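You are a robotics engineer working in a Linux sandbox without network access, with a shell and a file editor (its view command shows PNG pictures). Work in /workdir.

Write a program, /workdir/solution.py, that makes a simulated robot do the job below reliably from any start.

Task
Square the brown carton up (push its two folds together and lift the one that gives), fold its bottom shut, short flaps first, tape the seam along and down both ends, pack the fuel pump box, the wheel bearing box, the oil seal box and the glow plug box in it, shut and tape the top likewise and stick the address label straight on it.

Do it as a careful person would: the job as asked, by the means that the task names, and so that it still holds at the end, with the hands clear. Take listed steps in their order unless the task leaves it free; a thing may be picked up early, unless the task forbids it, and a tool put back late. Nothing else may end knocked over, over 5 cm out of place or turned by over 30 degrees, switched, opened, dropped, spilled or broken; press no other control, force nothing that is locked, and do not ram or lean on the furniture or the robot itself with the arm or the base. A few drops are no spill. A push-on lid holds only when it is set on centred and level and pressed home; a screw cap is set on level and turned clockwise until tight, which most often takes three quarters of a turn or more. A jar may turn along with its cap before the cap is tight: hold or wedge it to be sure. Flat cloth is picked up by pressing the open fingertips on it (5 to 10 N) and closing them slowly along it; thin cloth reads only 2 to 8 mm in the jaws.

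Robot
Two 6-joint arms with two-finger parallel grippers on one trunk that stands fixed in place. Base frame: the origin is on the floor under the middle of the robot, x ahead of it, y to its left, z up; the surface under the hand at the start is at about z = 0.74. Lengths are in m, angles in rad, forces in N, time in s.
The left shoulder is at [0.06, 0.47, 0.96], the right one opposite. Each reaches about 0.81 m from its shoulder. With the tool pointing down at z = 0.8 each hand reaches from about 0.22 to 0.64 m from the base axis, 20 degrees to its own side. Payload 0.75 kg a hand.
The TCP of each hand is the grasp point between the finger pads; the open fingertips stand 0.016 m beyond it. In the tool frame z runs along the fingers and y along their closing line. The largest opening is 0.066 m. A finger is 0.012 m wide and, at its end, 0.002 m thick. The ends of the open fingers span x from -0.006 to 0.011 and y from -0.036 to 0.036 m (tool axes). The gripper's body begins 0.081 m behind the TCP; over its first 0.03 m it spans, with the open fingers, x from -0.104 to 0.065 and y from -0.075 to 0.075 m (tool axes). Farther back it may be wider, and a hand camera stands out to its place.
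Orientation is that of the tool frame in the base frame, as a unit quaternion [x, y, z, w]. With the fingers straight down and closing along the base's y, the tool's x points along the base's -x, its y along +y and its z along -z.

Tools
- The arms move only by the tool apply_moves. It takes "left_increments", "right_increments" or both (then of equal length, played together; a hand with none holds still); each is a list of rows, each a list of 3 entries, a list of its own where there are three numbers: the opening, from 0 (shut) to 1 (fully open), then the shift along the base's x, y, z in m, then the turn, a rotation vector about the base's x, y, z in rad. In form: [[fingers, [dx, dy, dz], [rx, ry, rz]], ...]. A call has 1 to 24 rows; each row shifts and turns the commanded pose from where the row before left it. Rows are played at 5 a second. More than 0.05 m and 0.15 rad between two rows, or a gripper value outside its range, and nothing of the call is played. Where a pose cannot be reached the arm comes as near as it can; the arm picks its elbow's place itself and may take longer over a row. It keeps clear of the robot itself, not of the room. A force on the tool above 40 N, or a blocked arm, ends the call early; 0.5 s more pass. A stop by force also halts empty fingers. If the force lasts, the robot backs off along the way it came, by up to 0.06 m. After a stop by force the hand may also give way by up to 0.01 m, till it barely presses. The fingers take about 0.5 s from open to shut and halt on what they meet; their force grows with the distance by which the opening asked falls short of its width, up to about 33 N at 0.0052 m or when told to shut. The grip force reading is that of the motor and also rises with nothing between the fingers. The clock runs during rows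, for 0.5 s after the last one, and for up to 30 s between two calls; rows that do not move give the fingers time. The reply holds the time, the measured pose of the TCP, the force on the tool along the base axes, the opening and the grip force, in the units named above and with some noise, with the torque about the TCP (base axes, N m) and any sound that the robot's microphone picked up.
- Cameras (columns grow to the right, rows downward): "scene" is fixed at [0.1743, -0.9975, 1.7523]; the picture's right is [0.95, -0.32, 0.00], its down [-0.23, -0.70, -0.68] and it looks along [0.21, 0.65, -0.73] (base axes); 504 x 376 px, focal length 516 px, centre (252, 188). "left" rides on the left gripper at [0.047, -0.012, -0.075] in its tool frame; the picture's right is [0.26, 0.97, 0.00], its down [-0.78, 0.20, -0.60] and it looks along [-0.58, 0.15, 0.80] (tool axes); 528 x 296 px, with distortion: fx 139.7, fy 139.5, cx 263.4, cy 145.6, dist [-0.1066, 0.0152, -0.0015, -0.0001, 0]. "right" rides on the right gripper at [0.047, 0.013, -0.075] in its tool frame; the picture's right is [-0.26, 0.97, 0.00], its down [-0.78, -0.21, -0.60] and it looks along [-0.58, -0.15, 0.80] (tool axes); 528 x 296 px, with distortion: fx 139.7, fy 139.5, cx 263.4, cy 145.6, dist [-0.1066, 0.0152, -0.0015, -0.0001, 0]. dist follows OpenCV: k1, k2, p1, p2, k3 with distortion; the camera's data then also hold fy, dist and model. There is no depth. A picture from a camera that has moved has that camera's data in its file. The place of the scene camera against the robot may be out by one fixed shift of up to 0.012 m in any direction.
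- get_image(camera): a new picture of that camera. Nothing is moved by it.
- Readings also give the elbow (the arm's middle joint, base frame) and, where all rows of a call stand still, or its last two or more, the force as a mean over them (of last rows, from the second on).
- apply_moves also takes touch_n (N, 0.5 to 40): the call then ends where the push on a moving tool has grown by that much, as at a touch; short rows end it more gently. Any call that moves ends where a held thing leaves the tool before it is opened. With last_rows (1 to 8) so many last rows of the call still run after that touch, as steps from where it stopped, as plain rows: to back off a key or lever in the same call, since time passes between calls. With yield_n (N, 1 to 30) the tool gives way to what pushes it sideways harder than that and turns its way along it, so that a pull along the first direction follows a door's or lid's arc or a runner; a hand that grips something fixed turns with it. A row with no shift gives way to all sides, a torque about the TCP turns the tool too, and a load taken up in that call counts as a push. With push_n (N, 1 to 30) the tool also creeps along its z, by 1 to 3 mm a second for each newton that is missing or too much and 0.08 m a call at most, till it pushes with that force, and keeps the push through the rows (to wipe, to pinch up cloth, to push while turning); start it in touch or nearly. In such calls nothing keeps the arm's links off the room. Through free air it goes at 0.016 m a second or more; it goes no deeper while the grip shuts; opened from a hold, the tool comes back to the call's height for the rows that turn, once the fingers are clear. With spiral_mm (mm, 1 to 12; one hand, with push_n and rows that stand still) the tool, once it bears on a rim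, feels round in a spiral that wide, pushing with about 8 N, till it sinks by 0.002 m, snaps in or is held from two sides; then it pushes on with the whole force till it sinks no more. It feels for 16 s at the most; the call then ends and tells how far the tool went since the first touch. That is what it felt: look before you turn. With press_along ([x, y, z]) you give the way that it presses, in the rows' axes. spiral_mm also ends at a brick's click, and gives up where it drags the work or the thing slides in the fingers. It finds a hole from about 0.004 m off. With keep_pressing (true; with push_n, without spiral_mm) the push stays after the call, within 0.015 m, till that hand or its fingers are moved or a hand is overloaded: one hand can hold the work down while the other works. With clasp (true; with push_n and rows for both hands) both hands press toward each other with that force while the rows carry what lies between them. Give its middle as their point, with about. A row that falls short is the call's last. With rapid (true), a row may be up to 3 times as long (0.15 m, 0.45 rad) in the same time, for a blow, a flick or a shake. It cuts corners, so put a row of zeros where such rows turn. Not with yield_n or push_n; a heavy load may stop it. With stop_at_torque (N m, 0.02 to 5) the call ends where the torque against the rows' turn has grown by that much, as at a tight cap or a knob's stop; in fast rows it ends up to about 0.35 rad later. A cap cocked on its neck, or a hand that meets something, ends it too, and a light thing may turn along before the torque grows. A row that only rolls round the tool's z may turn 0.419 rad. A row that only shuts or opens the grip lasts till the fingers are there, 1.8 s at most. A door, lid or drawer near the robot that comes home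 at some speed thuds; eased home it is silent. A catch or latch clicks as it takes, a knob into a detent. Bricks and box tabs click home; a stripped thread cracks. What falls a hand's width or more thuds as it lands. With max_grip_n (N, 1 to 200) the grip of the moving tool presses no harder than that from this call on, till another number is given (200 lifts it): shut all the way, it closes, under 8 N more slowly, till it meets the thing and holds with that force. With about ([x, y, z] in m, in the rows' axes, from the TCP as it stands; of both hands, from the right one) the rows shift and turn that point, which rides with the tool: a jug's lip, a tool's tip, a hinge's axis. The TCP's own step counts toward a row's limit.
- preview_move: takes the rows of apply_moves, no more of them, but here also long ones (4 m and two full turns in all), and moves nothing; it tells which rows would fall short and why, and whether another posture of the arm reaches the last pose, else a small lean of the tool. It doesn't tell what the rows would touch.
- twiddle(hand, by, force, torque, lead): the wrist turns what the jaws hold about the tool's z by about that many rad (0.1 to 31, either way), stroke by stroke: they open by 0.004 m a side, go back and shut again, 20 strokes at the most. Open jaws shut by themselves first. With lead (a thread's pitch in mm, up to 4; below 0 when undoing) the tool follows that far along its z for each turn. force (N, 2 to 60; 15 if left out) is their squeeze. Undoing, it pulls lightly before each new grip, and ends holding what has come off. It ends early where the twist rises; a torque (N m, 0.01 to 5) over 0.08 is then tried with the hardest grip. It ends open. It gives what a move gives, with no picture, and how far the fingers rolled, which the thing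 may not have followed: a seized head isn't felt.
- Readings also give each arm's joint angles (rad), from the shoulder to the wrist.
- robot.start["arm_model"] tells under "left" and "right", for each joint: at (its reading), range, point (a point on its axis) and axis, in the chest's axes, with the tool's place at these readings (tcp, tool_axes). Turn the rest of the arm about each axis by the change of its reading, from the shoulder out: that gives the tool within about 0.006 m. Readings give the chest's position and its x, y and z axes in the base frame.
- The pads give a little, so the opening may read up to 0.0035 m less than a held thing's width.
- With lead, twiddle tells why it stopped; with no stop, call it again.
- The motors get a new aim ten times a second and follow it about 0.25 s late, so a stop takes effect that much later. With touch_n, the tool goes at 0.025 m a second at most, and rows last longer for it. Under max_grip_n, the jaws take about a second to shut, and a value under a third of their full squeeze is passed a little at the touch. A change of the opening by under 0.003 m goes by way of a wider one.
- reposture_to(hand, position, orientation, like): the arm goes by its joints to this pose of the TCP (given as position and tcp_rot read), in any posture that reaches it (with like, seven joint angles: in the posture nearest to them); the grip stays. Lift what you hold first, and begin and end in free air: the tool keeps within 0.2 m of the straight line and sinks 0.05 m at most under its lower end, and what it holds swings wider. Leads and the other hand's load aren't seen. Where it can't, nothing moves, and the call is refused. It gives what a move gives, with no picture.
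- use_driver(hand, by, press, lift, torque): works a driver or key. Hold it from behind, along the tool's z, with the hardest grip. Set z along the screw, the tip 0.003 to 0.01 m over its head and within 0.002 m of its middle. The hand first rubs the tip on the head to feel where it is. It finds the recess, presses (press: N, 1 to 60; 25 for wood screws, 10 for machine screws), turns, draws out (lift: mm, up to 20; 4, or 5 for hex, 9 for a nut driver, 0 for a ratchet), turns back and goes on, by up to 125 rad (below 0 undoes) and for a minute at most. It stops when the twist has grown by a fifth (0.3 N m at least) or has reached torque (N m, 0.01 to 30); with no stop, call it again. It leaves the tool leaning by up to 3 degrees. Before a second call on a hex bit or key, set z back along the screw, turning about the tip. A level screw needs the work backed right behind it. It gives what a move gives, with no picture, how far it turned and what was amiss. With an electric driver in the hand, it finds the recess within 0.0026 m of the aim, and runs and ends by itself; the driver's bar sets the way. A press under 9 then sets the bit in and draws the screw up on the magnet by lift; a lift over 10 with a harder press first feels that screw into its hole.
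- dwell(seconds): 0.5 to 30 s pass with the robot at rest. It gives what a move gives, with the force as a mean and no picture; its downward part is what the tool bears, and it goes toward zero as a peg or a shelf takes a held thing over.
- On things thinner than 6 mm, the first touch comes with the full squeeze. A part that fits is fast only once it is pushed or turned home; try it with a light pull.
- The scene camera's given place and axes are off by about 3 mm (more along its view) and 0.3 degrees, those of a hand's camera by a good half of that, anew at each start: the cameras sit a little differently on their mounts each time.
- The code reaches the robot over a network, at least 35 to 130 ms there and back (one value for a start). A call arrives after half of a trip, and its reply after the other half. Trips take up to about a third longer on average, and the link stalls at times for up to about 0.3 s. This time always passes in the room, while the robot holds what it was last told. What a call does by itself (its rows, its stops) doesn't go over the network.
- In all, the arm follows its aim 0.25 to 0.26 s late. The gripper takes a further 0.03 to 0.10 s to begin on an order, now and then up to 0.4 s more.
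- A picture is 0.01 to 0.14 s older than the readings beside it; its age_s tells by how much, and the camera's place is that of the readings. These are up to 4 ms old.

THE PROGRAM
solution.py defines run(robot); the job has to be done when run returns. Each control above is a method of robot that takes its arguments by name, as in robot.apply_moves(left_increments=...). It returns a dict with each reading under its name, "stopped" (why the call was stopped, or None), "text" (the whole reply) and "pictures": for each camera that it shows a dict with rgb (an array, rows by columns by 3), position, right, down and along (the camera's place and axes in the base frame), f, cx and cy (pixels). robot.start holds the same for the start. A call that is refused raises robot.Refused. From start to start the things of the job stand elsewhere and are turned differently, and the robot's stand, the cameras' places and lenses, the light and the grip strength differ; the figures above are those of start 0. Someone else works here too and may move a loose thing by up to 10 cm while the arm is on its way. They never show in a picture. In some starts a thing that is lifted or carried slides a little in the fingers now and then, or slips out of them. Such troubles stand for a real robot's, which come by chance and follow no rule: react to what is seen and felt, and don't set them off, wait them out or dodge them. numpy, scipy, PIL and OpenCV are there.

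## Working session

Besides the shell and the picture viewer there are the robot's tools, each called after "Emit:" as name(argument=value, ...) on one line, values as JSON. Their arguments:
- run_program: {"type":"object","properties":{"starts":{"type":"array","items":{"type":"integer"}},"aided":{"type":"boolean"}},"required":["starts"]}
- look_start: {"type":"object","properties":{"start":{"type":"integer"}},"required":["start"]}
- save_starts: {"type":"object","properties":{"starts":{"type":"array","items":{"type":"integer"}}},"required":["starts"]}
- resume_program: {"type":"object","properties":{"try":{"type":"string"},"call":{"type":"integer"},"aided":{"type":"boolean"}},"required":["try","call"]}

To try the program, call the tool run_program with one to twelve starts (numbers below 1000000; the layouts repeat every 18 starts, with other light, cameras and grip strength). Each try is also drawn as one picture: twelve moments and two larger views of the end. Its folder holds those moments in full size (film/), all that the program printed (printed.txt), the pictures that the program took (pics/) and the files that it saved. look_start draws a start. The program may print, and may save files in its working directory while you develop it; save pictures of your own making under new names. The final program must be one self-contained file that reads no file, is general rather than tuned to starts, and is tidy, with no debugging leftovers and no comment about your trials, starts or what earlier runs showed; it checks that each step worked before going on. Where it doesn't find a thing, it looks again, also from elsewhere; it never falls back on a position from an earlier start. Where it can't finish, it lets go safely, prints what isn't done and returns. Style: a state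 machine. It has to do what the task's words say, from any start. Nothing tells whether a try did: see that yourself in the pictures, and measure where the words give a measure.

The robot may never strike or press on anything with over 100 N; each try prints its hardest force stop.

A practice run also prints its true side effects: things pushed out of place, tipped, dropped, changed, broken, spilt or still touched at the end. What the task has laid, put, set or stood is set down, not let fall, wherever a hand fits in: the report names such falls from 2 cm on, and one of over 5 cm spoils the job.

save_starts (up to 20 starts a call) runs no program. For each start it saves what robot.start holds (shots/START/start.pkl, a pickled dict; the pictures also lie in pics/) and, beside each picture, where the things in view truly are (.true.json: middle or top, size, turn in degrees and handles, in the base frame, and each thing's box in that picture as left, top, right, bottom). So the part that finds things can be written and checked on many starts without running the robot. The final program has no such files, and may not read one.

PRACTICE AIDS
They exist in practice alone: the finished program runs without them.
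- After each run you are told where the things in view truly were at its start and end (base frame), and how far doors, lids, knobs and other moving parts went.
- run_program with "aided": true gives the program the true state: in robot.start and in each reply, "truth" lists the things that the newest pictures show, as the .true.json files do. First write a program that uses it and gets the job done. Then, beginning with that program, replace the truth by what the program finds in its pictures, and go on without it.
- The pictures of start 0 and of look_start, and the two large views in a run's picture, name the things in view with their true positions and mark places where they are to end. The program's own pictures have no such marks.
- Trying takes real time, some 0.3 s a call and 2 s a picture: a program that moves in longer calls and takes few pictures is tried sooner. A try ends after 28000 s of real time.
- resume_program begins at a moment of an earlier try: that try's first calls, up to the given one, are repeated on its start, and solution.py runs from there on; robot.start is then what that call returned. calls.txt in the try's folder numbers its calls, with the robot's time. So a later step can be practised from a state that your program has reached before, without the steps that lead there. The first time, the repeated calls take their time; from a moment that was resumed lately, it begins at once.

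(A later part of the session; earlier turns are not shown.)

View /workdir/v/out.png

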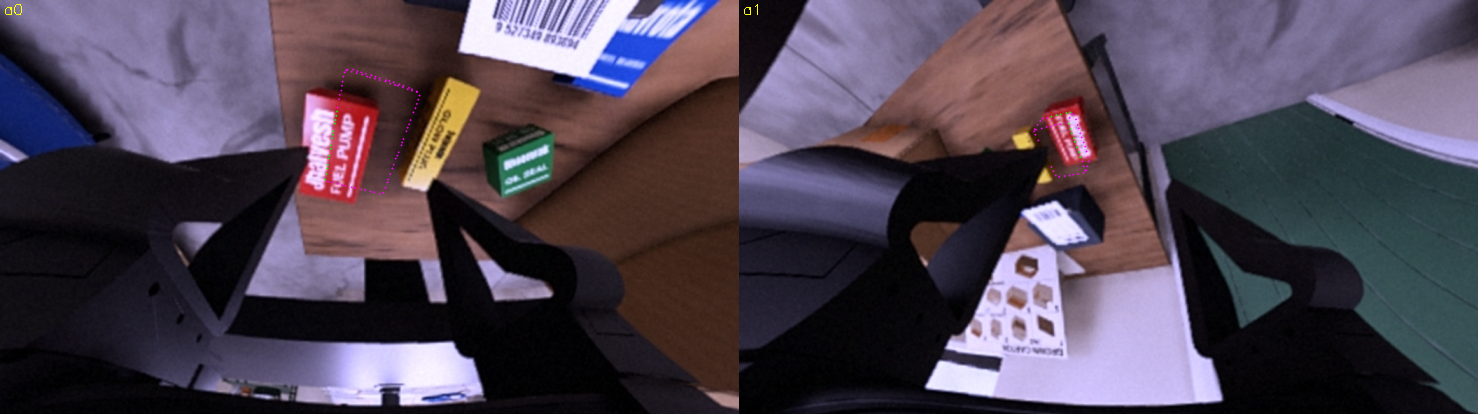

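```bash
cd /workdir; ls; ls src dev; wc -l src/*.py; cat dev/final.sh; cat dev/mk2.sh
```

```text
__pycache__
dev
pics
runs
shots
solution.py
src
start0
v
dev:
a1.py
ana.py
brief.py
cam.py
dry.py
dry2.py
dry3.py
dryall.sh
drypatch.py
e1.py
e2.py
e3.py
e4.py
e5.py
e6.py
e7.py
e8.py
f1.py
f2.py
f3.py
final.sh
g1.py
g2.py
g3.py
g4.py
g5.py
g6.py
g7.py
harness.py
kin.py
last.sh
layouts.py
lib0.py
lib1.py
mk.sh
mk2.sh
moved.py
off.py
offl.py
pnp.py
s1.py
s2.py
s3.py
show.sh
shown.sh
sub.py
t1.py
tile.py
track.py
unwrap.py
vbox.py
vis0.py
world.pkl
x1.py
x2.py
x3.py
x4.py
x5.py

src:
10_geometry.py
20_kinematics.py
30_vision.py
40_things.py
50_motion.py
60_job.py
61_square.py
62_fold.py
63_tape.py
64_turn.py
65_pack.py
66_label.py
67_recover.py
   125 src/10_geometry.py
    82 src/20_kinematics.py
   253 src/30_vision.py
   417 src/40_things.py
   343 src/50_motion.py
   183 src/60_job.py
   156 src/61_square.py
   106 src/62_fold.py
   154 src/63_tape.py
    97 src/64_turn.py
   179 src/65_pack.py
    98 src/66_label.py
    90 src/67_recover.py
  2283 total
#!/bin/bash
# builds the self-contained program
cd /workdir; cat src/[0-9]*.py | grep -v '#DEV$' > solution.py; python3 -m py_compile solution.py; rm -f dev/resume.txt
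grep -nE '\b(log|show|truth|gunlog|labellog|terr|mm|sketch|SPY)\(' solution.py; wc -l solution.py; awk 'length>120{print FILENAME": "FNR": "length}' solution.py
#!/bin/bash
# mk2.sh exp.py [try call]
cd /workdir; cat src/[0-9]*.py dev/harness.py dev/$1 > solution.py; python3 -m py_compile solution.py
if [ -n "$2" ]; then echo "$2 $3" > dev/resume.txt; else rm -f dev/resume.txt; fi
```

```bash
cd /workdir; cat src/00*.py src/10_geometry.py src/20_kinematics.py src/30_vision.py
```

```text
"""Sets up, packs, tapes and labels a carton with two arms.

The program is a state machine (class Job, at the end). It rests on three layers: a model
of the arms, a fit of simple shapes to the edges in the pictures, and moves that make up
for the arms' sag and friction. Lengths are in m, forces in N, and named angles in degrees.
"""
import re #DEV
from collections import Counter
from contextlib import suppress
from functools import cached_property, lru_cache
from itertools import product

import cv2
import numpy as np
from scipy.spatial.transform import Rotation


class Trouble(Exception):
    """A step did not work."""


# ---------------------------------------------------------------- geometry

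X, Y, Z = np.eye(3)
FLAT = np.array([1.0, 1.0, 0.0])
rad, deg, norm, inv = np.radians, np.degrees, np.linalg.norm, np.linalg.inv


def vec(*values):
    return np.array(values, float)


def first(items):
    return items[0]


def level(points, height):
    return np.column_stack([points, np.full(len(points), height)])


def unit(v):
    return np.asarray(v, float) / norm(v)


def wrap(angle, period=360.0):
    return (angle + period / 2) % period - period / 2


def heading(angle):
    return vec(np.cos(rad(angle)), np.sin(rad(angle)), 0)


def azimuth(v):
    return deg(np.arctan2(v[1], v[0]))


def spin(rotvec):
    return cv2.Rodrigues(np.asarray(rotvec, float))[0]


def rotvec(matrix):
    return Rotation.from_matrix(matrix).as_rotvec()


def yawed(angle):
    return spin(Z * rad(angle))


def pose(place=(0, 0, 0), axes=np.eye(3)):
    matrix = np.eye(4)
    matrix[:3, :3], matrix[:3, 3] = axes, place
    return matrix


def place(frame):
    return frame[:3, 3].copy()


def axes(frame):
    return frame[:3, :3].copy()


def shifted(frame, shift):
    return pose(place(frame) + shift, axes(frame))


def turned(frame, turn, centre):
    """The frame after a turn (a matrix) about a point."""
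    return pose(centre + turn @ (place(frame) - centre), turn @ axes(frame))


def apply(frame, points):
    return np.asarray(points, float) @ frame[:3, :3].T + frame[:3, 3]


def difference(start, end):
    """Shift and rotation vector that lead from one frame to another."""
    return place(end) - place(start), rotvec(axes(end) @ axes(start).T)


def between(start, end, step, turn):
    """Evenly spaced frames that lead to the end, the start left out."""
    shift, swing = difference(start, end)
    count = int(np.ceil(max(norm(shift) / step, norm(swing) / turn, 1e-9)))
    return [pose(place(start) + shift * k / count, spin(swing * k / count) @ axes(start))
            for k in range(1, count + 1)]


def pointing(fingers, closing):
    """Tool axes from the direction of the fingers and, roughly, their closing line."""
    z = unit(fingers)
    y = unit(closing - z * (closing @ z))
    return np.column_stack([np.cross(y, z), y, z])


def leaning(toward, tilt, roll=0.0):
    """Tool axes with the fingers swung out of the vertical toward an azimuth."""
    return yawed(toward) @ spin(-Y * rad(tilt)) @ np.diag([-1.0, 1, -1]) @ yawed(roll)


def facing(tool, camera_side):
    """The same grip, rolled by half a turn if that brings the camera to the given side."""
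    return tool if tool[:, 0] @ camera_side > 0 else tool @ yawed(180)


# ---------------------------------------------------------------- the arms' model

SIDES = {"left": -1.0, "right": 1.0}
SHOULDERS = {"left": vec(0.06, 0.47, 0.96), "right": vec(0.06, -0.47, 0.96)}
UPPER_ARM, CRANK, FOREARM, HAND = np.hypot(0.3, 0.06), np.arctan2(0.06, 0.3), 0.3, 0.2
LIMITS = np.array([[-3.054, -1.815, 0.035, -3.054, -1.832, -3.054],
                   [3.054, 1.221, 3.106, 3.054, 2.199, 3.054]])
OPENING, FINGERTIP = 0.066, 0.016
BULK = 30                                            # so many of an arm's balls come before its fingers


def chain(side, q):
    """The tool's frame, with a point on each joint's axis and that axis."""
    sign, frame, points, lines = SIDES[side], np.eye(3), [SHOULDERS[side]] * 2, []
    for joint, line in enumerate((Z * sign, Y, Y, Z * sign, Y, Z * sign)):
        lines.append(frame @ line)
        frame = frame @ spin(line * q[joint])
        if joint == 1:
            points.append(points[0] + frame @ vec(0.06, 0, 0.3))
        elif joint == 2:
            points += [points[2] + frame[:, 2] * FOREARM] * 3
    return pose(points[3] + frame[:, 2] * HAND, frame), np.array(points), np.array(lines)


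def forward(side, q):
    return chain(side, q)[0]


def postures(side, tool):
    """The joint angles that give a tool frame, limits aside: none, or one for each wrist."""
    sign, wrist = SIDES[side], place(tool) - tool[:3, 2] * HAND - SHOULDERS[side]
    cosine = (wrist @ wrist - UPPER_ARM ** 2 - FOREARM ** 2) / (2 * UPPER_ARM * FOREARM)
    if abs(cosine) > 1:
        return []
    swing, bend = np.arctan2(wrist[1], wrist[0]), np.arccos(cosine)
    lean = (np.arctan2(norm(wrist[:2]), wrist[2])
            - np.arctan2(FOREARM * np.sin(bend), UPPER_ARM + FOREARM * cosine))
    m = (spin(Z * swing) @ spin(Y * (lean + bend))).T @ axes(tool)
    return [vec(sign * swing, lean - CRANK, bend + CRANK, sign * np.arctan2(k * m[1, 2], k * m[0, 2]),
                k * np.arccos(np.clip(m[2, 2], -1, 1)), sign * np.arctan2(k * m[2, 1], -k * m[2, 0]))
            for k in (1, -1)]


def posture_near(side, tool, q):
    found = [q + wrap(other - q, 2 * np.pi) for other in postures(side, tool)]
    return min(found, key=lambda other: np.abs(other - q).sum(), default=None)


def leeway(q):
    """How far a posture is from the joint limits and from a straight wrist or elbow."""
    return min((q - LIMITS[0]).min(), (LIMITS[1] - q).min(), abs(q[4]), q[2] - CRANK)


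def leeway_along(side, q, frames):
    """The least leeway on straight moves through the frames; below 0 where they fail."""
    least, last = leeway(q), forward(side, q)
    for frame in frames:
        for step in between(last, frame, 0.03, 0.1):
            q = posture_near(side, step, q)
            if q is None or least < 0:
                return -1.0
            least = min(least, leeway(q))
        last = frame
    return least


def body(side, q, width):
    """Balls (x, y, z, radius) that cover the arm and its hand."""
    tool, points, _ = chain(side, q)
    balls = [(0, y, -0.096, 0.03) for y in np.linspace(-0.055, 0.055, 5)]
    balls += [(0.05, 0, -0.085, 0.025), (-0.045, 0, -0.12, 0.028), (-0.085, 0, -0.125, 0.033),
              (0, 0, -0.14, 0.038), (0, 0, -0.2, 0.045)]
    balls += [(k * 0.014, j * (width / 2 + 0.022), -0.07, 0.016) for k in (1, -1) for j in (1, -1)]
    for z, radius in ((0.011, 0.005), (0.002, 0.007), (-0.01, 0.009), (-0.025, 0.012),
                      (-0.043, 0.016), (-0.065, 0.02)):
        balls += [(0, k * (width / 2 + radius * 0.8), z, radius) for k in (1, -1)]
    balls = np.array(balls)
    balls[:, :3] = apply(tool, balls[:, :3])
    links = np.vstack([np.linspace(points[1], points[2], 8), np.linspace(points[2], points[3], 8)])
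    return np.vstack([np.column_stack([links, np.full(len(links), 0.04)]), balls])


# ---------------------------------------------------------------- fitting shapes to pictures

class Unknown:
    """Numbers to be estimated, with what is believed of them beforehand."""

    def __init__(self, value, spread=0.0):
        self.x = np.array(value, float)
        self.believe(spread)

    def believe(self, spread):
        self.mean, self.spread = self.x.copy(), np.broadcast_to(spread, self.x.shape).astype(float)


@lru_cache
def pixel_rays(lens, width, height):
    """Unit rays, in the camera's axes, of every second pixel."""
    fx, fy, cx, cy, k1, k2 = lens[:6]
    x, y = np.meshgrid((np.arange(0, width, 2) + 0.5 - cx) / fx, (np.arange(0, height, 2) + 0.5 - cy) / fy)
    true, seen = np.linspace(0, 3, 300), np.hypot(x, y) + 1e-9
    scale = np.interp(seen, true * (1 + k1 * true ** 2 + k2 * true ** 4), true) / seen
    rays = np.dstack([x * scale, y * scale, np.ones_like(x)])
    return (rays / norm(rays, axis=2, keepdims=True)).astype(np.float32)


class Shot:
    """One picture. Its camera's frame follows the calibration."""

    def __init__(self, picture, mount, gains, balls, arm=None):
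        self.rgb = np.asarray(picture["rgb"], np.uint8)
        self.size = vec(*self.rgb.shape[1::-1])
        self.given = pose(picture["position"], np.column_stack([picture[k] for k in ("right", "down", "along")]))
        self.lens = (picture["f"], picture.get("fy", picture["f"]), picture["cx"], picture["cy"],
                     *picture.get("dist", [0] * 5)[:4])
        self.mount, self.gains, self.side = mount, gains, arm and arm.side
        self.unknowns = [mount]
        if arm:
            self.q, self.offsets, self.play = arm.read_q, arm.offsets, Unknown(np.zeros(6), JOINT_PLAY)
            self.given = inv(forward(arm.side, self.q)) @ self.given
            self.unknowns += [self.offsets, self.play]
        image = self.rgb.astype(np.float32)
        self.smooth = cv2.GaussianBlur(image, (0, 0), 0.6)
        self.level = cv2.GaussianBlur(image.mean(2), (0, 0), 2.5) + 25
        self.robot, self.matches = self.robot_depth(balls), {}

    @cached_property
    def hsv(self):
        """Its colours with the camera's cast taken out."""
        image = self.smooth * self.gains
        image = np.where(self.smooth > 248, image.max(2, keepdims=True), image)
        return cv2.cvtColor((image / 255).astype(np.float32), cv2.COLOR_RGB2HSV)

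    def frame(self):
        frame = self.given @ pose(self.mount.x[:3], spin(self.mount.x[3:]))
        return forward(self.side, self.q + self.offsets.x + self.play.x) @ frame if self.side else frame

    def pixels(self, local):
        """Pixels of points that are given in the camera's axes."""
        fx, fy, cx, cy, k1, k2, p1, p2 = self.lens
        depth = np.maximum(local[..., 2], 1e-4)
        x, y = local[..., 0] / depth, local[..., 1] / depth
        r2 = np.minimum(x * x + y * y, 30)
        gain = 1 + k1 * r2 + k2 * r2 * r2
        return np.stack([(x * gain + 2 * p1 * x * y + p2 * (r2 + 2 * x * x)) * fx + cx,
                         (y * gain + 2 * p2 * x * y + p1 * (r2 + 2 * y * y)) * fy + cy], -1)

    def project(self, points):
        return self.pixels(apply(inv(self.frame()), points))

    @staticmethod
    def sample(image, pixels):
        grid = np.asarray(pixels, np.float32).reshape(-1, pixels.shape[-2], 2)
        values = cv2.remap(image, grid, None, cv2.INTER_LINEAR, borderMode=cv2.BORDER_REPLICATE)
        return values.reshape(pixels.shape[:-1] + image.shape[2:])

    def robot_depth(self, balls):
        """For each pixel, how far away the robot is if that is what it shows."""
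        rays = pixel_rays(self.lens, *self.size)
        depth = np.full(rays.shape[:2], 9.0, np.float32)
        for centre, radius in zip(apply(inv(self.frame()), balls[:, :3]), balls[:, 3]):
            distance = norm(centre)
            if distance > radius * 1.05:
                cone = min(np.arcsin(radius / distance) * 1.5 + 0.03, 1.5)
                hit = rays @ (centre / distance).astype(np.float32) > np.cos(cone)
                depth[hit] = np.minimum(depth[hit], distance)
        depth = cv2.resize(depth, self.rgb.shape[1::-1], interpolation=cv2.INTER_NEAREST)
        colourful = np.ptp(self.smooth, axis=2) > 24
        grey = ((self.smooth.max(2) < 115) & ~colourful).astype(np.uint8)
        grey = cv2.dilate(cv2.morphologyEx(grey, cv2.MORPH_OPEN, np.ones((3, 3))), np.ones((7, 7)))
        return np.where(grey > 0, depth, np.float32(9))

    def shows(self, local, pixels):
        """Whether points lie in the picture and in front of the robot."""
        inside = (pixels > 2).all(-1) & (pixels < self.size - 3).all(-1) & (local[..., 2] > 0.015)
        return inside & (self.sample(self.robot, pixels) > norm(local, axis=-1))

    def colour(self, name):
        """From 0 to 1, how well each pixel matches a named colour."""
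        if name not in self.matches:
            match = 1.0
            for channel, (low, high, soft) in enumerate(COLOURS[name]):
                off = self.hsv[..., channel] - (low + high) / 2
                off = wrap(off) if channel == 0 else off
                match = match * np.clip(((high - low) / 2 - np.abs(off)) / soft + 0.5, 0, 1)
            self.matches[name] = match.astype(np.float32)
        return self.matches[name]

    def look_at(self, image, points):
        """An image's values at points of the room, and which of the points can be seen."""
        local = apply(inv(self.frame()), points)
        pixels = self.pixels(local)
        return self.sample(image, pixels), self.shows(local, pixels)


JOINT_PLAY = rad(vec(0.12, 0.1, 0.12, 0.3, 0.3, 0.25))
ANY_HUE = (-400, 400, 1)
COLOURS = {"red": ((-15, 12, 5), (0.33, 2, 0.15), (0.2, 2, 0.1)),
           "orange": ((20, 40, 4), (0.72, 2, 0.08), (0.45, 2, 0.15)),
           "yellow": ((38, 68, 4), (0.45, 2, 0.15), (0.35, 2, 0.15)),
           "green": ((80, 175, 15), (0.17, 2, 0.1), (0.15, 2, 0.08)),
           "blue": ((200, 255, 10), (0.25, 2, 0.15), (0.22, 2, 0.1)),
           "tan": ((28, 46, 4), (0.2, 0.68, 0.08), (0.5, 2, 0.2)),
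           "brown": ((12, 46, 5), (0.3, 0.85, 0.1), (0.15, 2, 0.1)),
           "white": (ANY_HUE, (-1, 0.2, 0.08), (0.6, 2, 0.15)),
           "dark": (ANY_HUE, (-1, 2, 0.1), (-1, 0.33, 0.12))}


def hidden(eye, points, faces):
    """Which points lie behind one of the faces (each a corner and two sides)."""
    corner, a, b = faces[:, 0], faces[:, 1], faces[:, 2]
    normal, rays = np.cross(a, b), points - eye
    depth = ((corner - eye) * normal).sum(1) / (rays @ normal.T + 1e-15)
    behind = (depth > 0) & (depth < 1 - 0.004 / norm(rays, axis=1, keepdims=True))
    for dual in (np.cross(b, normal), np.cross(normal, a)):
        dual = dual / (normal * normal).sum(1, keepdims=True)
        share = ((eye - corner) * dual).sum(1) + depth * (rays @ dual.T)
        behind &= (share > 0) & (share < 1)
    return behind.any(1)


def slopes(function, unknowns, free):
    """The derivatives of a function by all free numbers; it depends on the given unknowns only."""
    value = function()
    result = np.zeros((len(free),) + value.shape)
    for row, (unknown, index) in enumerate(free):
        if unknown in unknowns:
            unknown.x[index] += 1e-5
            result[row] = (function() - value) / 1e-5
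            unknown.x[index] -= 1e-5
    return value, result


class Evidence:
    """The contrast across each visible piece of edge, and how the free numbers move that piece.

    Steps of the free numbers are counted in units of their spread."""
    PITCH = 0.5

    def __init__(self, things, shots, unknowns, reach, others=()):
        self.free = [(u, i) for u in unknowns for i in np.flatnonzero(u.spread)]
        self.spread = vec(*[u.spread[i] for u, i in self.free])
        self.start = vec(*[u.x[i] - u.mean[i] for u, i in self.free]) / self.spread
        self.offsets = np.arange(-reach, reach + 0.01, self.PITCH)
        shapes = [slopes(thing.edges, [thing], self.free) for thing in things]
        edges, motion = np.concatenate([s[0] for s in shapes]), np.concatenate([s[1] for s in shapes], 1)
        faces = np.concatenate([thing.faces() for thing in (*things, *others)])
        parts = [self.measure(shot, edges, motion, faces) for shot in shots]
        self.shot = np.repeat(np.arange(len(shots)), [len(part[0]) for part in parts])
        self.edge, self.pixels, self.slope, self.contrast = (np.concatenate(p) for p in zip(*parts))
        self.slope *= self.spread

    def measure(self, shot, edges, motion, faces):
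        view, swing = slopes(lambda: inv(shot.frame()), shot.unknowns, self.free)
        share = np.linspace(0, 1, 61)[1::2]
        points = edges[:, None, 0] + share[:, None] * (edges[:, None, 1] - edges[:, None, 0])
        local = apply(view, points)
        pixels = shot.pixels(local)
        run = np.cumsum(norm(np.gradient(pixels, axis=1), axis=2), 1) / 3.5 + 0.5
        edge, at = np.nonzero((np.diff(np.floor(run), axis=1, prepend=0) > 0) & shot.shows(local, pixels))
        seen = ~hidden(place(shot.frame()), points[edge, at], faces)
        edge, at = edge[seen], at[seen]
        points, local, pixels = points[edge, at], local[edge, at], pixels[edge, at]
        if not len(edge):
            return edge, pixels, np.zeros((0, len(self.free))), np.zeros((0, len(self.offsets)))
        lens = np.stack([shot.pixels(local + d * 1e-5) - pixels for d in (X, Y, Z)], -1) / 1e-5
        along = np.einsum("nij,nj->ni", lens, (edges[edge, 1] - edges[edge, 0]) @ axes(view).T)
        along /= norm(along, axis=1, keepdims=True) + 1e-12
        across = along[:, ::-1] * [-1, 1]
        weight = share[at, None]
        moves = (motion[:, edge, 0] * (1 - weight) + motion[:, edge, 1] * weight) @ axes(view).T
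        moves += np.einsum("fij,nj->fni", swing[:, :3, :3], points) + swing[:, None, :3, 3]
        slope = np.einsum("ni,nij,fnj->nf", across, lens, moves, optimize=True)
        steps = np.arange(self.offsets[0] - 1, self.offsets[-1] + 1.01, self.PITCH)
        line = pixels[:, None] + across[:, None] * steps[:, None]
        profile = sum(shot.sample(shot.smooth, line + along[:, None] * k) for k in (-3, -1, 1, 3)) / 4
        change, line = profile[:, 4:] - profile[:, :-4], line[:, 2:-2]
        tint = change - change.mean(2, keepdims=True)
        contrast = (norm(change, axis=2) + 2 * norm(tint, axis=2)) / shot.sample(shot.level, line)
        around = cv2.blur(contrast, (15, 1), borderType=cv2.BORDER_REFLECT)
        contrast = contrast ** 2 / (contrast ** 2 + (0.08 + 1.2 * around) ** 2)
        return edge, pixels, slope, np.where(shot.shows(local[:, None], line), contrast, 0.2)

    def score(self, steps, contrast):
        index = np.rint(steps @ self.slope.T / self.PITCH).astype(int) + len(self.offsets) // 2
        values = contrast[np.arange(len(contrast)), np.clip(index, 0, len(self.offsets) - 1)]
        return values.sum(1) - 1.5 * ((self.start + steps) ** 2).sum(1)

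    def search(self, width):
        """The best step that a random search finds."""
        random, count = np.random.default_rng(0), len(self.free)
        contrast = cv2.GaussianBlur(cv2.dilate(self.contrast, np.ones((1, 3))), (7, 1), 1.5)
        contrast[:, [0, -1]] = 0.15
        steps = random.normal(size=(3000, count)) * width * random.random((3000, 1)) ** 0.5
        steps[0] = 0
        for _ in range(14):
            best = steps[np.argsort(-self.score(steps, contrast))[:25]]
            noise = random.normal(size=(600, count)) * width * 0.05 ** random.random((600, 1))
            noise *= random.random((600, count)) < random.uniform(0.1, 0.8, (600, 1))
            steps = np.vstack([best, np.repeat(best, 24, 0) + noise])
        return best[0]

    def polish(self, step):
        """The step that lays the edges on the nearest ridges of contrast."""
        ridges = self.contrast ** 4
        for blur in np.geomspace(1.5, 0.7, 10):
            near = ridges * np.exp(-0.5 * ((self.offsets - (self.slope @ step)[:, None]) / blur) ** 2)
            total = near.sum(1) + 1e-9
            weighted = self.slope.T * (0.5 * total / (total + 0.1))
            step = np.linalg.solve(weighted @ self.slope + np.eye(len(step)),
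                                   weighted @ (near @ self.offsets / total) - self.start)
        return step

    def take(self, step):
        for (unknown, index), change in zip(self.free, step * self.spread):
            unknown.x[index] += change

    def support(self):
        """For each piece of edge, the contrast right at it."""
        return self.contrast[:, np.abs(self.offsets) < 0.9].max(1)

    def quality(self):
        return self.support().sum() / (len(self.edge) + 5)


def fit(things, shots, unknowns, reaches=(16, 8), others=()):
    """Adjusts the unknowns till the things' edges lie on those in the pictures."""
    for stage, reach in enumerate((*reaches, 5)):
        evidence = Evidence(things, shots, unknowns, reach, others)
        if len(evidence.edge):
            step = evidence.search(0.4 ** stage) if stage < len(reaches) else np.zeros(len(evidence.free))
            evidence.take(evidence.polish(step))
    return Evidence(things, shots, [], 5, others)

cat: 'src/00*.py': No such file or directory
```

```bash
cd /workdir; cat src/40_things.py
```

```text
# ---------------------------------------------------------------- the things of the job

BENCH = 0.74
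WOOD = vec(1.39, 1, 0.67)                            # the bench's red and blue against its green
BOXES = {"fuel pump box": ("red", (0.085, 0.052, 0.04)),
         "wheel bearing box": ("blue", (0.056, 0.056, 0.024)),
         "oil seal box": ("green", (0.052, 0.052, 0.032)),
         "glow plug box": ("yellow", (0.095, 0.028, 0.028))}
BITE = 0.015                                         # how far the fingertips reach down a box's sides


def block_faces(frame, size):
    sides = (axes(frame) * size).T
    corner = place(frame) - sides.sum(0) / 2
    return np.array([(corner + sides[i] * k, sides[i - 1], sides[i - 2]) for i in range(3) for k in (0, 1)])


def block_edges(frame, size):
    sides = (axes(frame) * size).T
    corner = place(frame) - sides.sum(0) / 2
    return np.array([corner + sides[i - 1] * j + sides[i - 2] * k + np.outer((0, 1), sides[i])
                     for i in range(3) for j in (0, 1) for k in (0, 1)])


def distance_to(blocks):
    """A function that gives for points how far they are from the nearest block."""
    views, halves = np.array([inv(b[0]) for b in blocks]), np.array([b[1] / 2 for b in blocks])

    def distance(points):
        over = np.abs(np.einsum("bij,nj->nbi", views[:, :3, :3], points) + views[:, :3, 3]) - halves
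        return (norm(np.maximum(over, 0), axis=2) + np.minimum(over.max(2), 0)).min(1)

    return distance


def outline(corners):
    return np.stack([corners, np.roll(corners, -1, 0)], 1)


def circle(centre, radius, count=14):
    return outline(np.array([centre + heading(360 * k / count) * radius for k in range(count)]))


def patch(width, depth, centre=(0, 0), count=4):
    """Points all over a rectangle."""
    share = (np.arange(count) + 0.5) / count - 0.5
    return np.array([(a * width, b * depth) for a in share for b in share]) + centre


def border(width, depth, centre=(0, 0), count=5):
    """Points along the sides of a rectangle."""
    share = np.linspace(-0.5, 0.5, count)
    return np.array([(a * width, b * depth) for a in share for b in share if 0.5 in (abs(a), abs(b))]) + centre


class Thing(Unknown):
    """Something that stands on a level surface: its numbers are x, y and its turn.

    parts: middle and size of the blocks that cover it.
    probes: colour, height, points and weight of the spots by which it is recognised."""
    symmetry, parts, probes = 360, (), ()

    def __init__(self, name):
        super().__init__(np.zeros(3))
        self.name, self.floor, self.found = name, BENCH, False

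    def frame(self):
        return pose((*self.x[:2], self.floor), yawed(self.x[2]))

    def put(self, frame):
        self.x = vec(*place(frame)[:2], azimuth(frame[:3, 0]))
        self.floor = frame[2, 3] if frame[2, 3] > BENCH + CARD else BENCH

    def blocks(self):
        return [(self.frame() @ pose(centre), vec(*size)) for centre, size in self.parts]

    def edges(self):
        return np.concatenate([block_edges(*block) for block in self.blocks()])

    def faces(self):
        return np.concatenate([block_faces(*block) for block in self.blocks()])

    def likeness(self, shots, others):
        """From 0 to 1, how well the colours suit its present place."""
        match = 0
        for colour, height, points, weight in self.probes:
            points = apply(self.frame(), level(points, height))[None]
            match += weight * top_view(shots, colour, points, screened(shots, points, others)).mean()
        return np.clip(match, 0, 1)


class Box(Thing):
    def __init__(self, name):
        super().__init__(name)
        self.lay(BOXES[name][1])

    def lay(self, size):
        """Sets the face on which it lies: its size along x, across the grip and upward."""
        colour = BOXES[self.name][0]
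        self.size, self.parts = vec(*size), [((0, 0, size[2] / 2), size)]
        self.symmetry = 90 if size[0] == size[1] else 180
        self.probes = [(colour, size[2] * 0.7, patch(*size[:2]), 1.3),
                       (colour, size[2] * 0.7, border(size[0] + 0.024, size[1] + 0.024), -1.0)]

    def ways_to_lie(self):
        long, wide, high = BOXES[self.name][1]
        return [(long, wide, high), (high, wide, long)] + [(long, high, wide)] * (long > wide > high)

    def top(self):
        return self.floor + self.size[2]

    def grips(self, tilts, rolls, offsets=(0,)):
        """Frames of a hand that holds it across, in its own axes."""
        return [tip_at(heading(turn) * offset + Z * (self.size[2] - BITE), leaning(turn, tilt, roll))
                for tilt, turn, roll, offset in product(tilts, range(0, 360, self.symmetry), rolls, offsets)]


class FlatCarton(Thing):
    """x runs from the fold of the upper short wall to the other fold, y toward the top flaps."""
    parts = [((0, 0, 0.0045), (0.367, 0.2516, 0.009))]
    probes = [("tan", 0.008, np.vstack([patch(0.33, 0.2), border(0.35, 0.23, count=8)]), 1.0),
              ("tan", 0.008, border(0.4, 0.28, count=8), -1.0)]

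    def edges(self):
        top = outline(np.array([(-0.1835, -0.1258, 0.0065), (0.184, -0.1258, 0.014),
                                (0.184, 0.1258, 0.014), (-0.1835, 0.1258, 0.0065)]))
        slots = [[(x, k * 0.052, 0.01), (x, k * 0.123, 0.01)] for x in (-0.0375, -0.0313) for k in (1, -1)]
        return apply(self.frame(), np.concatenate([top, top * FLAT, slots]))

    def faces(self):
        return block_faces(self.frame() @ pose(Z * 0.003), vec(0.367, 0.25, 0.006))


class Feeder(Thing):
    """The label on its feeder. The origin lies under the label's middle; its free edge is at -y."""
    LABEL = vec(0.076, 0.114)
    HEIGHT = 0.075
    parts = [((0, 0.03, 0.036), (0.119, 0.106, 0.072)), ((0, 0, HEIGHT), (*LABEL, 0.001))]
    probes = [("white", HEIGHT, patch(*LABEL), 1.0), ("white", HEIGHT, border(0.1, 0.14), -1.0),
              ("dark", 0.07, np.vstack([patch(0.01, 0.06, (x, 0)) for x in (-0.05, 0.05)]), 0.3)]

    def edges(self):
        label = np.array([(i, j, 0) for i, j in ((1, 1), (1, -1), (-1, -1), (-1, 1))]) * (*self.LABEL, 0) / 2
        casing = np.delete(block_edges(*self.blocks()[0]), 2, 0)
        return np.concatenate([casing, apply(self.frame(), outline(label + Z * self.HEIGHT))])


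class Label(Thing):
    """The label where it lies flat."""
    symmetry, parts = 180, [((0, 0, 0), (*Feeder.LABEL, 0.001))]
    probes = [("white", 0.0, patch(*Feeder.LABEL), 1.3), ("white", 0.0, border(0.096, 0.134), -1.0)]
    CORNERS = level(np.array([(1, 1), (1, -1), (-1, -1), (-1, 1)]) * Feeder.LABEL / 2, 0)

    def edges(self):
        return apply(self.frame(), outline(self.CORNERS))


class HeldLabel(Label):
    """The label in the jaws. Its numbers: a shift across and along the fingers, a turn between them, its droop."""
    PINCH = 0.012                                    # how far the fingertips reach over its edge

    def __init__(self, arm):
        super().__init__("address label")
        self.arm, self.x = arm, vec(0, 0, 0, 10)

    def slip(self):
        """The frame that the tool would have if the label lay as it was meant to, in the tool's axes."""
        return pose((self.x[0], 0, self.x[1] + FINGERTIP), spin(Y * rad(self.x[2]))) @ pose(Z * -FINGERTIP)

    def frame(self):
        return (self.arm.frame @ self.slip() @ pose(Z * FINGERTIP, spin(X * rad(90 + self.x[3])))
                @ pose(Y * (Feeder.LABEL[1] / 2 - self.PINCH)))


class Leaflet(Thing):
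    """A sheet that leans back toward +y."""
    parts = [((0, 0.0126 * k, 0.022 + 0.044 * k), (0.42, 0.193 - 0.0252 * k, 0.044)) for k in range(6)]
    SHEET = np.array([(-0.21, -0.0965, 0), (0.21, -0.0965, 0), (0.21, 0.055, 0.262), (-0.21, 0.055, 0.262)])
    probes = [("white", 0.015, patch(0.41, 0, (0, -0.089), 6), 0.5),
              ("white", 0.13, patch(0.41, 0, (0, -0.021), 6), 0.5),
              ("brown", 0.0, patch(0.41, 0.02, (0, -0.115), 6), 0.5),
              ("white", 0.03, np.array([(-0.24, -0.08), (0.24, -0.08)]), -0.4)]

    def edges(self):
        return apply(self.frame(), outline(self.SHEET))

    def faces(self):
        a, b, _, d = apply(self.frame(), self.SHEET)
        return np.array([(a, b - a, d - a)])


class Gun(Thing):
    """The tape gun on its side: x runs to its nose, and the roller stands out toward -y."""
    HANDLE, ROLL, ROLLER = vec(-0.0865, -0.017, 0.029), vec(0.0378, 0.009, 0.029), vec(0.142, -0.051, 0.029)
    parts = [(HANDLE, (0.129, 0.0215, 0.031)), (ROLL, (0.11, 0.11, 0.05)), ((0.125, -0.035, 0.029), (0.058, 0.056, 0.056))]
    probes = [("red", 0.04, patch(0.12, 0.014, HANDLE[:2]), 0.5), ("red", 0.054, patch(0.04, 0.04, ROLL[:2]), 0.4),
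              ("orange", 0.053, circle(ROLL, 0.047)[:, 0, :2], 0.4), ("red", 0.04, border(0.15, 0.06, HANDLE[:2]), -0.4)]

    def edges(self):
        rings = [circle(self.ROLL + Z * 0.024, 0.055), circle(self.ROLL + Z * 0.024, 0.0377)]
        return np.concatenate([block_edges(*self.blocks()[0]), apply(self.frame(), np.concatenate(rings))])

    def faces(self):
        core = block_faces(self.frame() @ pose(self.ROLL), vec(0.085, 0.085, 0.046))
        return np.concatenate([block_faces(*self.blocks()[0]), core])


class HeldGun(Gun):
    """The tape gun in the jaws. Its numbers are a shift of the grip and a turn about it."""
    GRIP = vec(-0.048, -0.017, 0.029)

    def __init__(self, arm, slant):
        super().__init__("tape gun")
        self.arm, self.x = arm, vec(0, 0, 0, 0, slant + 5, 0)

    def hold(self):
        """Its frame in the tool's axes."""
        return pose(axes=spin(X * np.pi)) @ pose(self.x[:3], spin(rad(self.x[3:]))) @ pose(-self.GRIP)

    def frame(self):
        return self.arm.frame @ self.hold()

    def edges(self):
        return np.concatenate([super().edges(), apply(self.frame(), circle(self.ROLL - Z * 0.024, 0.055))])


LEFT, NEAR, RIGHT, FAR = range(4)
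UPPER, LOWER = 0, 1
LENGTH, WIDTH, CARD, FLAP = 0.22, 0.15, 0.0035, 0.076
HINGES = vec(0.0505, 0.047, 0.0505, 0.047)
TOP = HINGES[LEFT] + CARD / 2                        # from the carton's middle to the outside of its shut flaps


class Carton(Unknown):
    """The carton as four hinged walls with eight flaps.

    Its x runs along the LEFT wall toward the NEAR one, its z toward the UPPER flaps.
    Numbers: a shift and a turn of its frame, the angle between LEFT and FAR, the flaps' angles."""
    name, floor = "carton", None

    def __init__(self, base, corner):
        super().__init__(np.r_[np.zeros(6), corner, np.zeros(8)])
        self.base, self.hanging = base, True

    def anchor(self):
        """What its shift and turn refer to: the rim of the flap by which it hangs, else its middle."""
        if not self.hanging:
            return np.eye(4)
        hinge = heading(self.x[6]) * WIDTH / 2 + Y * CARD / 2 + Z * HINGES[RIGHT]
        return pose(hinge, spin(X * rad(self.flaps[UPPER, RIGHT]))) @ pose(Z * FLAP)

    def frame(self):
        return self.base @ pose(self.x[:3], spin(rad(self.x[3:6]))) @ inv(self.anchor())

    def put(self, frame):
        self.base, self.x[:6] = frame @ self.anchor(), 0

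    @property
    def flaps(self):
        return self.x[7:].reshape(2, 4)

    def walls(self):
        """For each wall its middle, its direction, its outward normal and its length."""
        frame, slant = self.frame(), heading(self.x[6])
        along = np.array([X, slant, -X, -slant]) @ axes(frame).T
        out = np.cross(along, frame[:3, 2])
        lengths = vec(LENGTH, WIDTH, LENGTH, WIDTH)
        middles = place(frame) + np.roll(along * lengths[:, None], 1, 0) / 2 + out * CARD / 2
        return middles, along, out, lengths

    def flap_point(self, wall, reach=FLAP, along=0.0, angle=None, end=UPPER):
        middles, directions, out, _ = self.walls()
        up = self.frame()[:3, 2] * (1 - 2 * end)
        angle = rad(self.flaps[end, wall] if angle is None else angle)
        return (middles[wall] + directions[wall] * along + up * HINGES[wall]
                + (up * np.cos(angle) - out[wall] * np.sin(angle)) * reach)

    def near(self, wall, inward, height, along=0.0):
        """A point given from the middle of an UPPER flap's hinge."""
        _, directions, out, _ = self.walls()
        return self.flap_point(wall, 0) - out[wall] * inward + Z * height + directions[wall] * along

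    def faces(self):
        middles, along, out, lengths = self.walls()
        up, angles = self.frame()[:3, 2], rad(self.flaps)[..., None]
        full, narrow = along * (lengths[:, None] + CARD), along * (lengths[:, None] - 0.004)
        faces = [np.stack([middles - full / 2 - np.outer(HINGES, up), full, np.outer(HINGES, up) * 2], 1)]
        for end, way in enumerate((up, -up)):
            reach = (way * np.cos(angles[end]) - out * np.sin(angles[end])) * FLAP
            faces.append(np.stack([middles - narrow / 2 + np.outer(HINGES, way), narrow, reach], 1))
        return np.concatenate(faces)

    def edges(self):
        """Four wall corners, then for each flap its hinge, its two sides and its rim."""
        corner, a, b = self.faces().swapaxes(0, 1)
        sides = [(corner, corner + a), (corner, corner + b), (corner + a, corner + a + b), (corner + b, corner + a + b)]
        sides = np.array(sides).transpose(2, 0, 1, 3)
        return np.concatenate([sides[:4, 1], sides[4:].reshape(-1, 2, 3)])

    def blocks(self):
        corner, a, b = self.faces().swapaxes(0, 1)
        frames = [pose(c + (p + q) / 2, np.column_stack([unit(p), unit(q), unit(np.cross(p, q))]))
                  for c, p, q in zip(corner, a, b)]
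        return [(frame, vec(norm(p), norm(q), 0.008)) for frame, p, q in zip(frames, a, b)]


def screened(shots, grid, things):
    """For each picture, the points of a grid that the carton hides."""
    faces = [thing.faces() for thing in things if isinstance(thing, Carton)]
    return np.array([hidden(place(shot.frame()), grid.reshape(-1, 3), faces[0]).reshape(grid.shape[:-1]) if faces
                     else np.zeros(grid.shape[:-1], bool) for shot in shots])


def top_view(shots, colour, grid, unseen):
    """How much of a colour the pictures show at each point of a grid."""
    values, seen = np.array([shot.look_at(shot.colour(colour), grid) for shot in shots], np.float32).swapaxes(0, 1)
    seen *= ~unseen
    return ((values * seen).sum(0) + 0.05) / (seen.sum(0) + 0.2)


def white_balance(shots):
    """Gains that give the bench its usual colour in the pictures of one camera."""
    grid = level(patch(0.4, 0.7, (0.52, -0.25), 30), BENCH)[None]
    colours = np.vstack([values[seen] for values, seen in (shot.look_at(shot.smooth, grid) for shot in shots)]) + 1
    darker = colours[colours.sum(1) <= np.median(colours.sum(1))]
    return np.clip(WOOD / np.median(darker / darker[:, 1:2], 0), 0.7, 1.4)


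def bench_edge(shots):
    """The x of the bench's near edge."""
    x, y = np.meshgrid(np.arange(0.12, 0.4, 0.003), np.linspace(-0.5, 0.15, 60))
    grid = np.dstack([x, y, np.full_like(x, BENCH)])
    values, seen = np.array([shot.look_at(shot.colour("brown"), grid) for shot in shots], float).swapaxes(0, 1)
    return x[0, np.argmax(np.cumsum(((0.45 - values) * seen).sum((0, 1))))]


def sightings(thing, shots, others, centre, radius, cell=0.004):
    """For each turn of a thing, the place where its colours suit best, the best first."""
    steps = np.arange(-radius - 0.25, radius + 0.25, cell)
    x, y = np.meshgrid(centre[0] + steps[(centre[0] + steps > 0.05) & (centre[0] + steps < 1.0)], centre[1] + steps)
    unseen = screened(shots, np.dstack([x, y, np.full_like(x, thing.floor + thing.probes[0][1])]), others)
    views = [top_view(shots, colour, np.dstack([x, y, np.full_like(x, thing.floor + height)]), unseen)
             for colour, height, _, _ in thing.probes]
    allowed = (np.hypot(x - centre[0], y - centre[1]) < radius) & (x > 0.2) & (x < 0.92)
    for frame, size in (block for other in others if other.floor == thing.floor for block in other.blocks()):
        local = apply(inv(frame), np.dstack([x, y, x]))
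        allowed &= (np.abs(local[..., :2]) > size[:2] / 2 + min(thing.parts[0][1][:2]) * 0.4).any(2)
    found = []
    for turn in np.arange(0, thing.symmetry, 6.0):
        match = 0
        for view, (_, _, points, weight) in zip(views, thing.probes):
            cells = np.rint(points @ yawed(turn)[:2, :2].T / cell).astype(int)
            half = np.abs(cells).max()
            kernel = np.zeros((2 * half + 1,) * 2, np.float32)
            np.add.at(kernel, (cells[:, 1] + half, cells[:, 0] + half), weight / len(cells))
            match = match + cv2.filter2D(view, -1, kernel, borderType=cv2.BORDER_REPLICATE)
        best = np.argmax(np.where(allowed, match, -9))
        found.append((float(match.flat[best]), vec(x.flat[best], y.flat[best], turn)))
    return sorted(found, key=lambda sighting: -sighting[0])


def locate(thing, shots, others=(), centre=(0.5, -0.15), radius=0.62):
    """Finds a thing by its colours and lays it on its edges. Tells whether it was found."""
    before, small, starts, trials = thing.x.copy(), isinstance(thing, Box), [], []
    for match, x in sightings(thing, shots, others, centre, radius):
        apart = all(abs(wrap(x[2] - other[2], thing.symmetry)) > (20 if small else 100) for other, _ in starts)
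        if match > 0.25 and apart and len(starts) < 5:
            starts.append((x, 1.0))
    for x, doubt in starts + ([(before, 0.4)] if thing.found else []):
        thing.x = x.copy()
        thing.believe(vec(0.01, 0.01, 8 if small else 4) * doubt)
        quality = fit([thing], shots, [thing], (16, 8) if small else (10,), others).quality()
        trials.append((quality * thing.likeness(shots, others) ** 0.25, thing.x.copy()))
    thing.quality, x = max(trials, key=first, default=(0, before))
    thing.x = x if thing.quality > 0.33 else before
    return thing.quality > 0.33


def locate_fallen(box, shots, others, floors):
    """Finds a box on whichever face, and on whichever of the floors, it has come to lie."""
    trials = []
    for size, box.floor in product(box.ways_to_lie(), floors):
        box.lay(size)
        locate(box, shots, others)
        trials.append((box.quality, size, box.floor, box.x.copy()))
        log('   fallen',box.name,size,box.floor,'%.2f'%box.quality,mm(box.x[:2]),box.x[2]) #DEV
    box.quality, size, box.floor, box.x = max(trials, key=first)
    box.lay(size)
    return box.quality > 0.33


def calibrate(rig, things, shots):
    """Finds the things, and with them the errors of the joints' readings and of the cameras' mounts."""
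    for camera, gains in rig.gains.items():
        gains[:] = white_balance([shot for shot in shots if (shot.side or "scene") == camera])
    log('   gains',*[fm(g,2) for g in rig.gains.values()]) #DEV
    carton, scene = things[0], [shot for shot in shots if not shot.side]
    hands = [shot for shot in shots if shot.side]
    carton.found = locate(carton, scene) or locate(carton, hands)
    if not carton.found:
        raise Trouble("the flat carton is not in sight")
    carton.believe(vec(0.012, 0.012, 1))
    for arm in rig.arms:
        fit([carton], [shot for shot in hands if shot.side == arm.side], [carton, arm.offsets], (26, 12))
    plays, offsets = [shot.play for shot in hands], [arm.offsets for arm in rig.arms]
    fit([carton], hands, [carton, *offsets], (14,))
    fit([carton], scene, [rig.mounts["scene"]], (14,))
    for thing in things[1:]:
        thing.found = locate(thing, shots, [other for other in things if other.found and other is not thing])
    known = [thing for thing in things if thing.found]
    for thing in known:
        thing.believe(vec(0.02, 0.02, 5))
    fit(known, shots, [*known, *offsets], (8,))
    for _ in range(3):
        fit(known, shots, [*known, *offsets, *plays, *rig.mounts.values()], ())
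```

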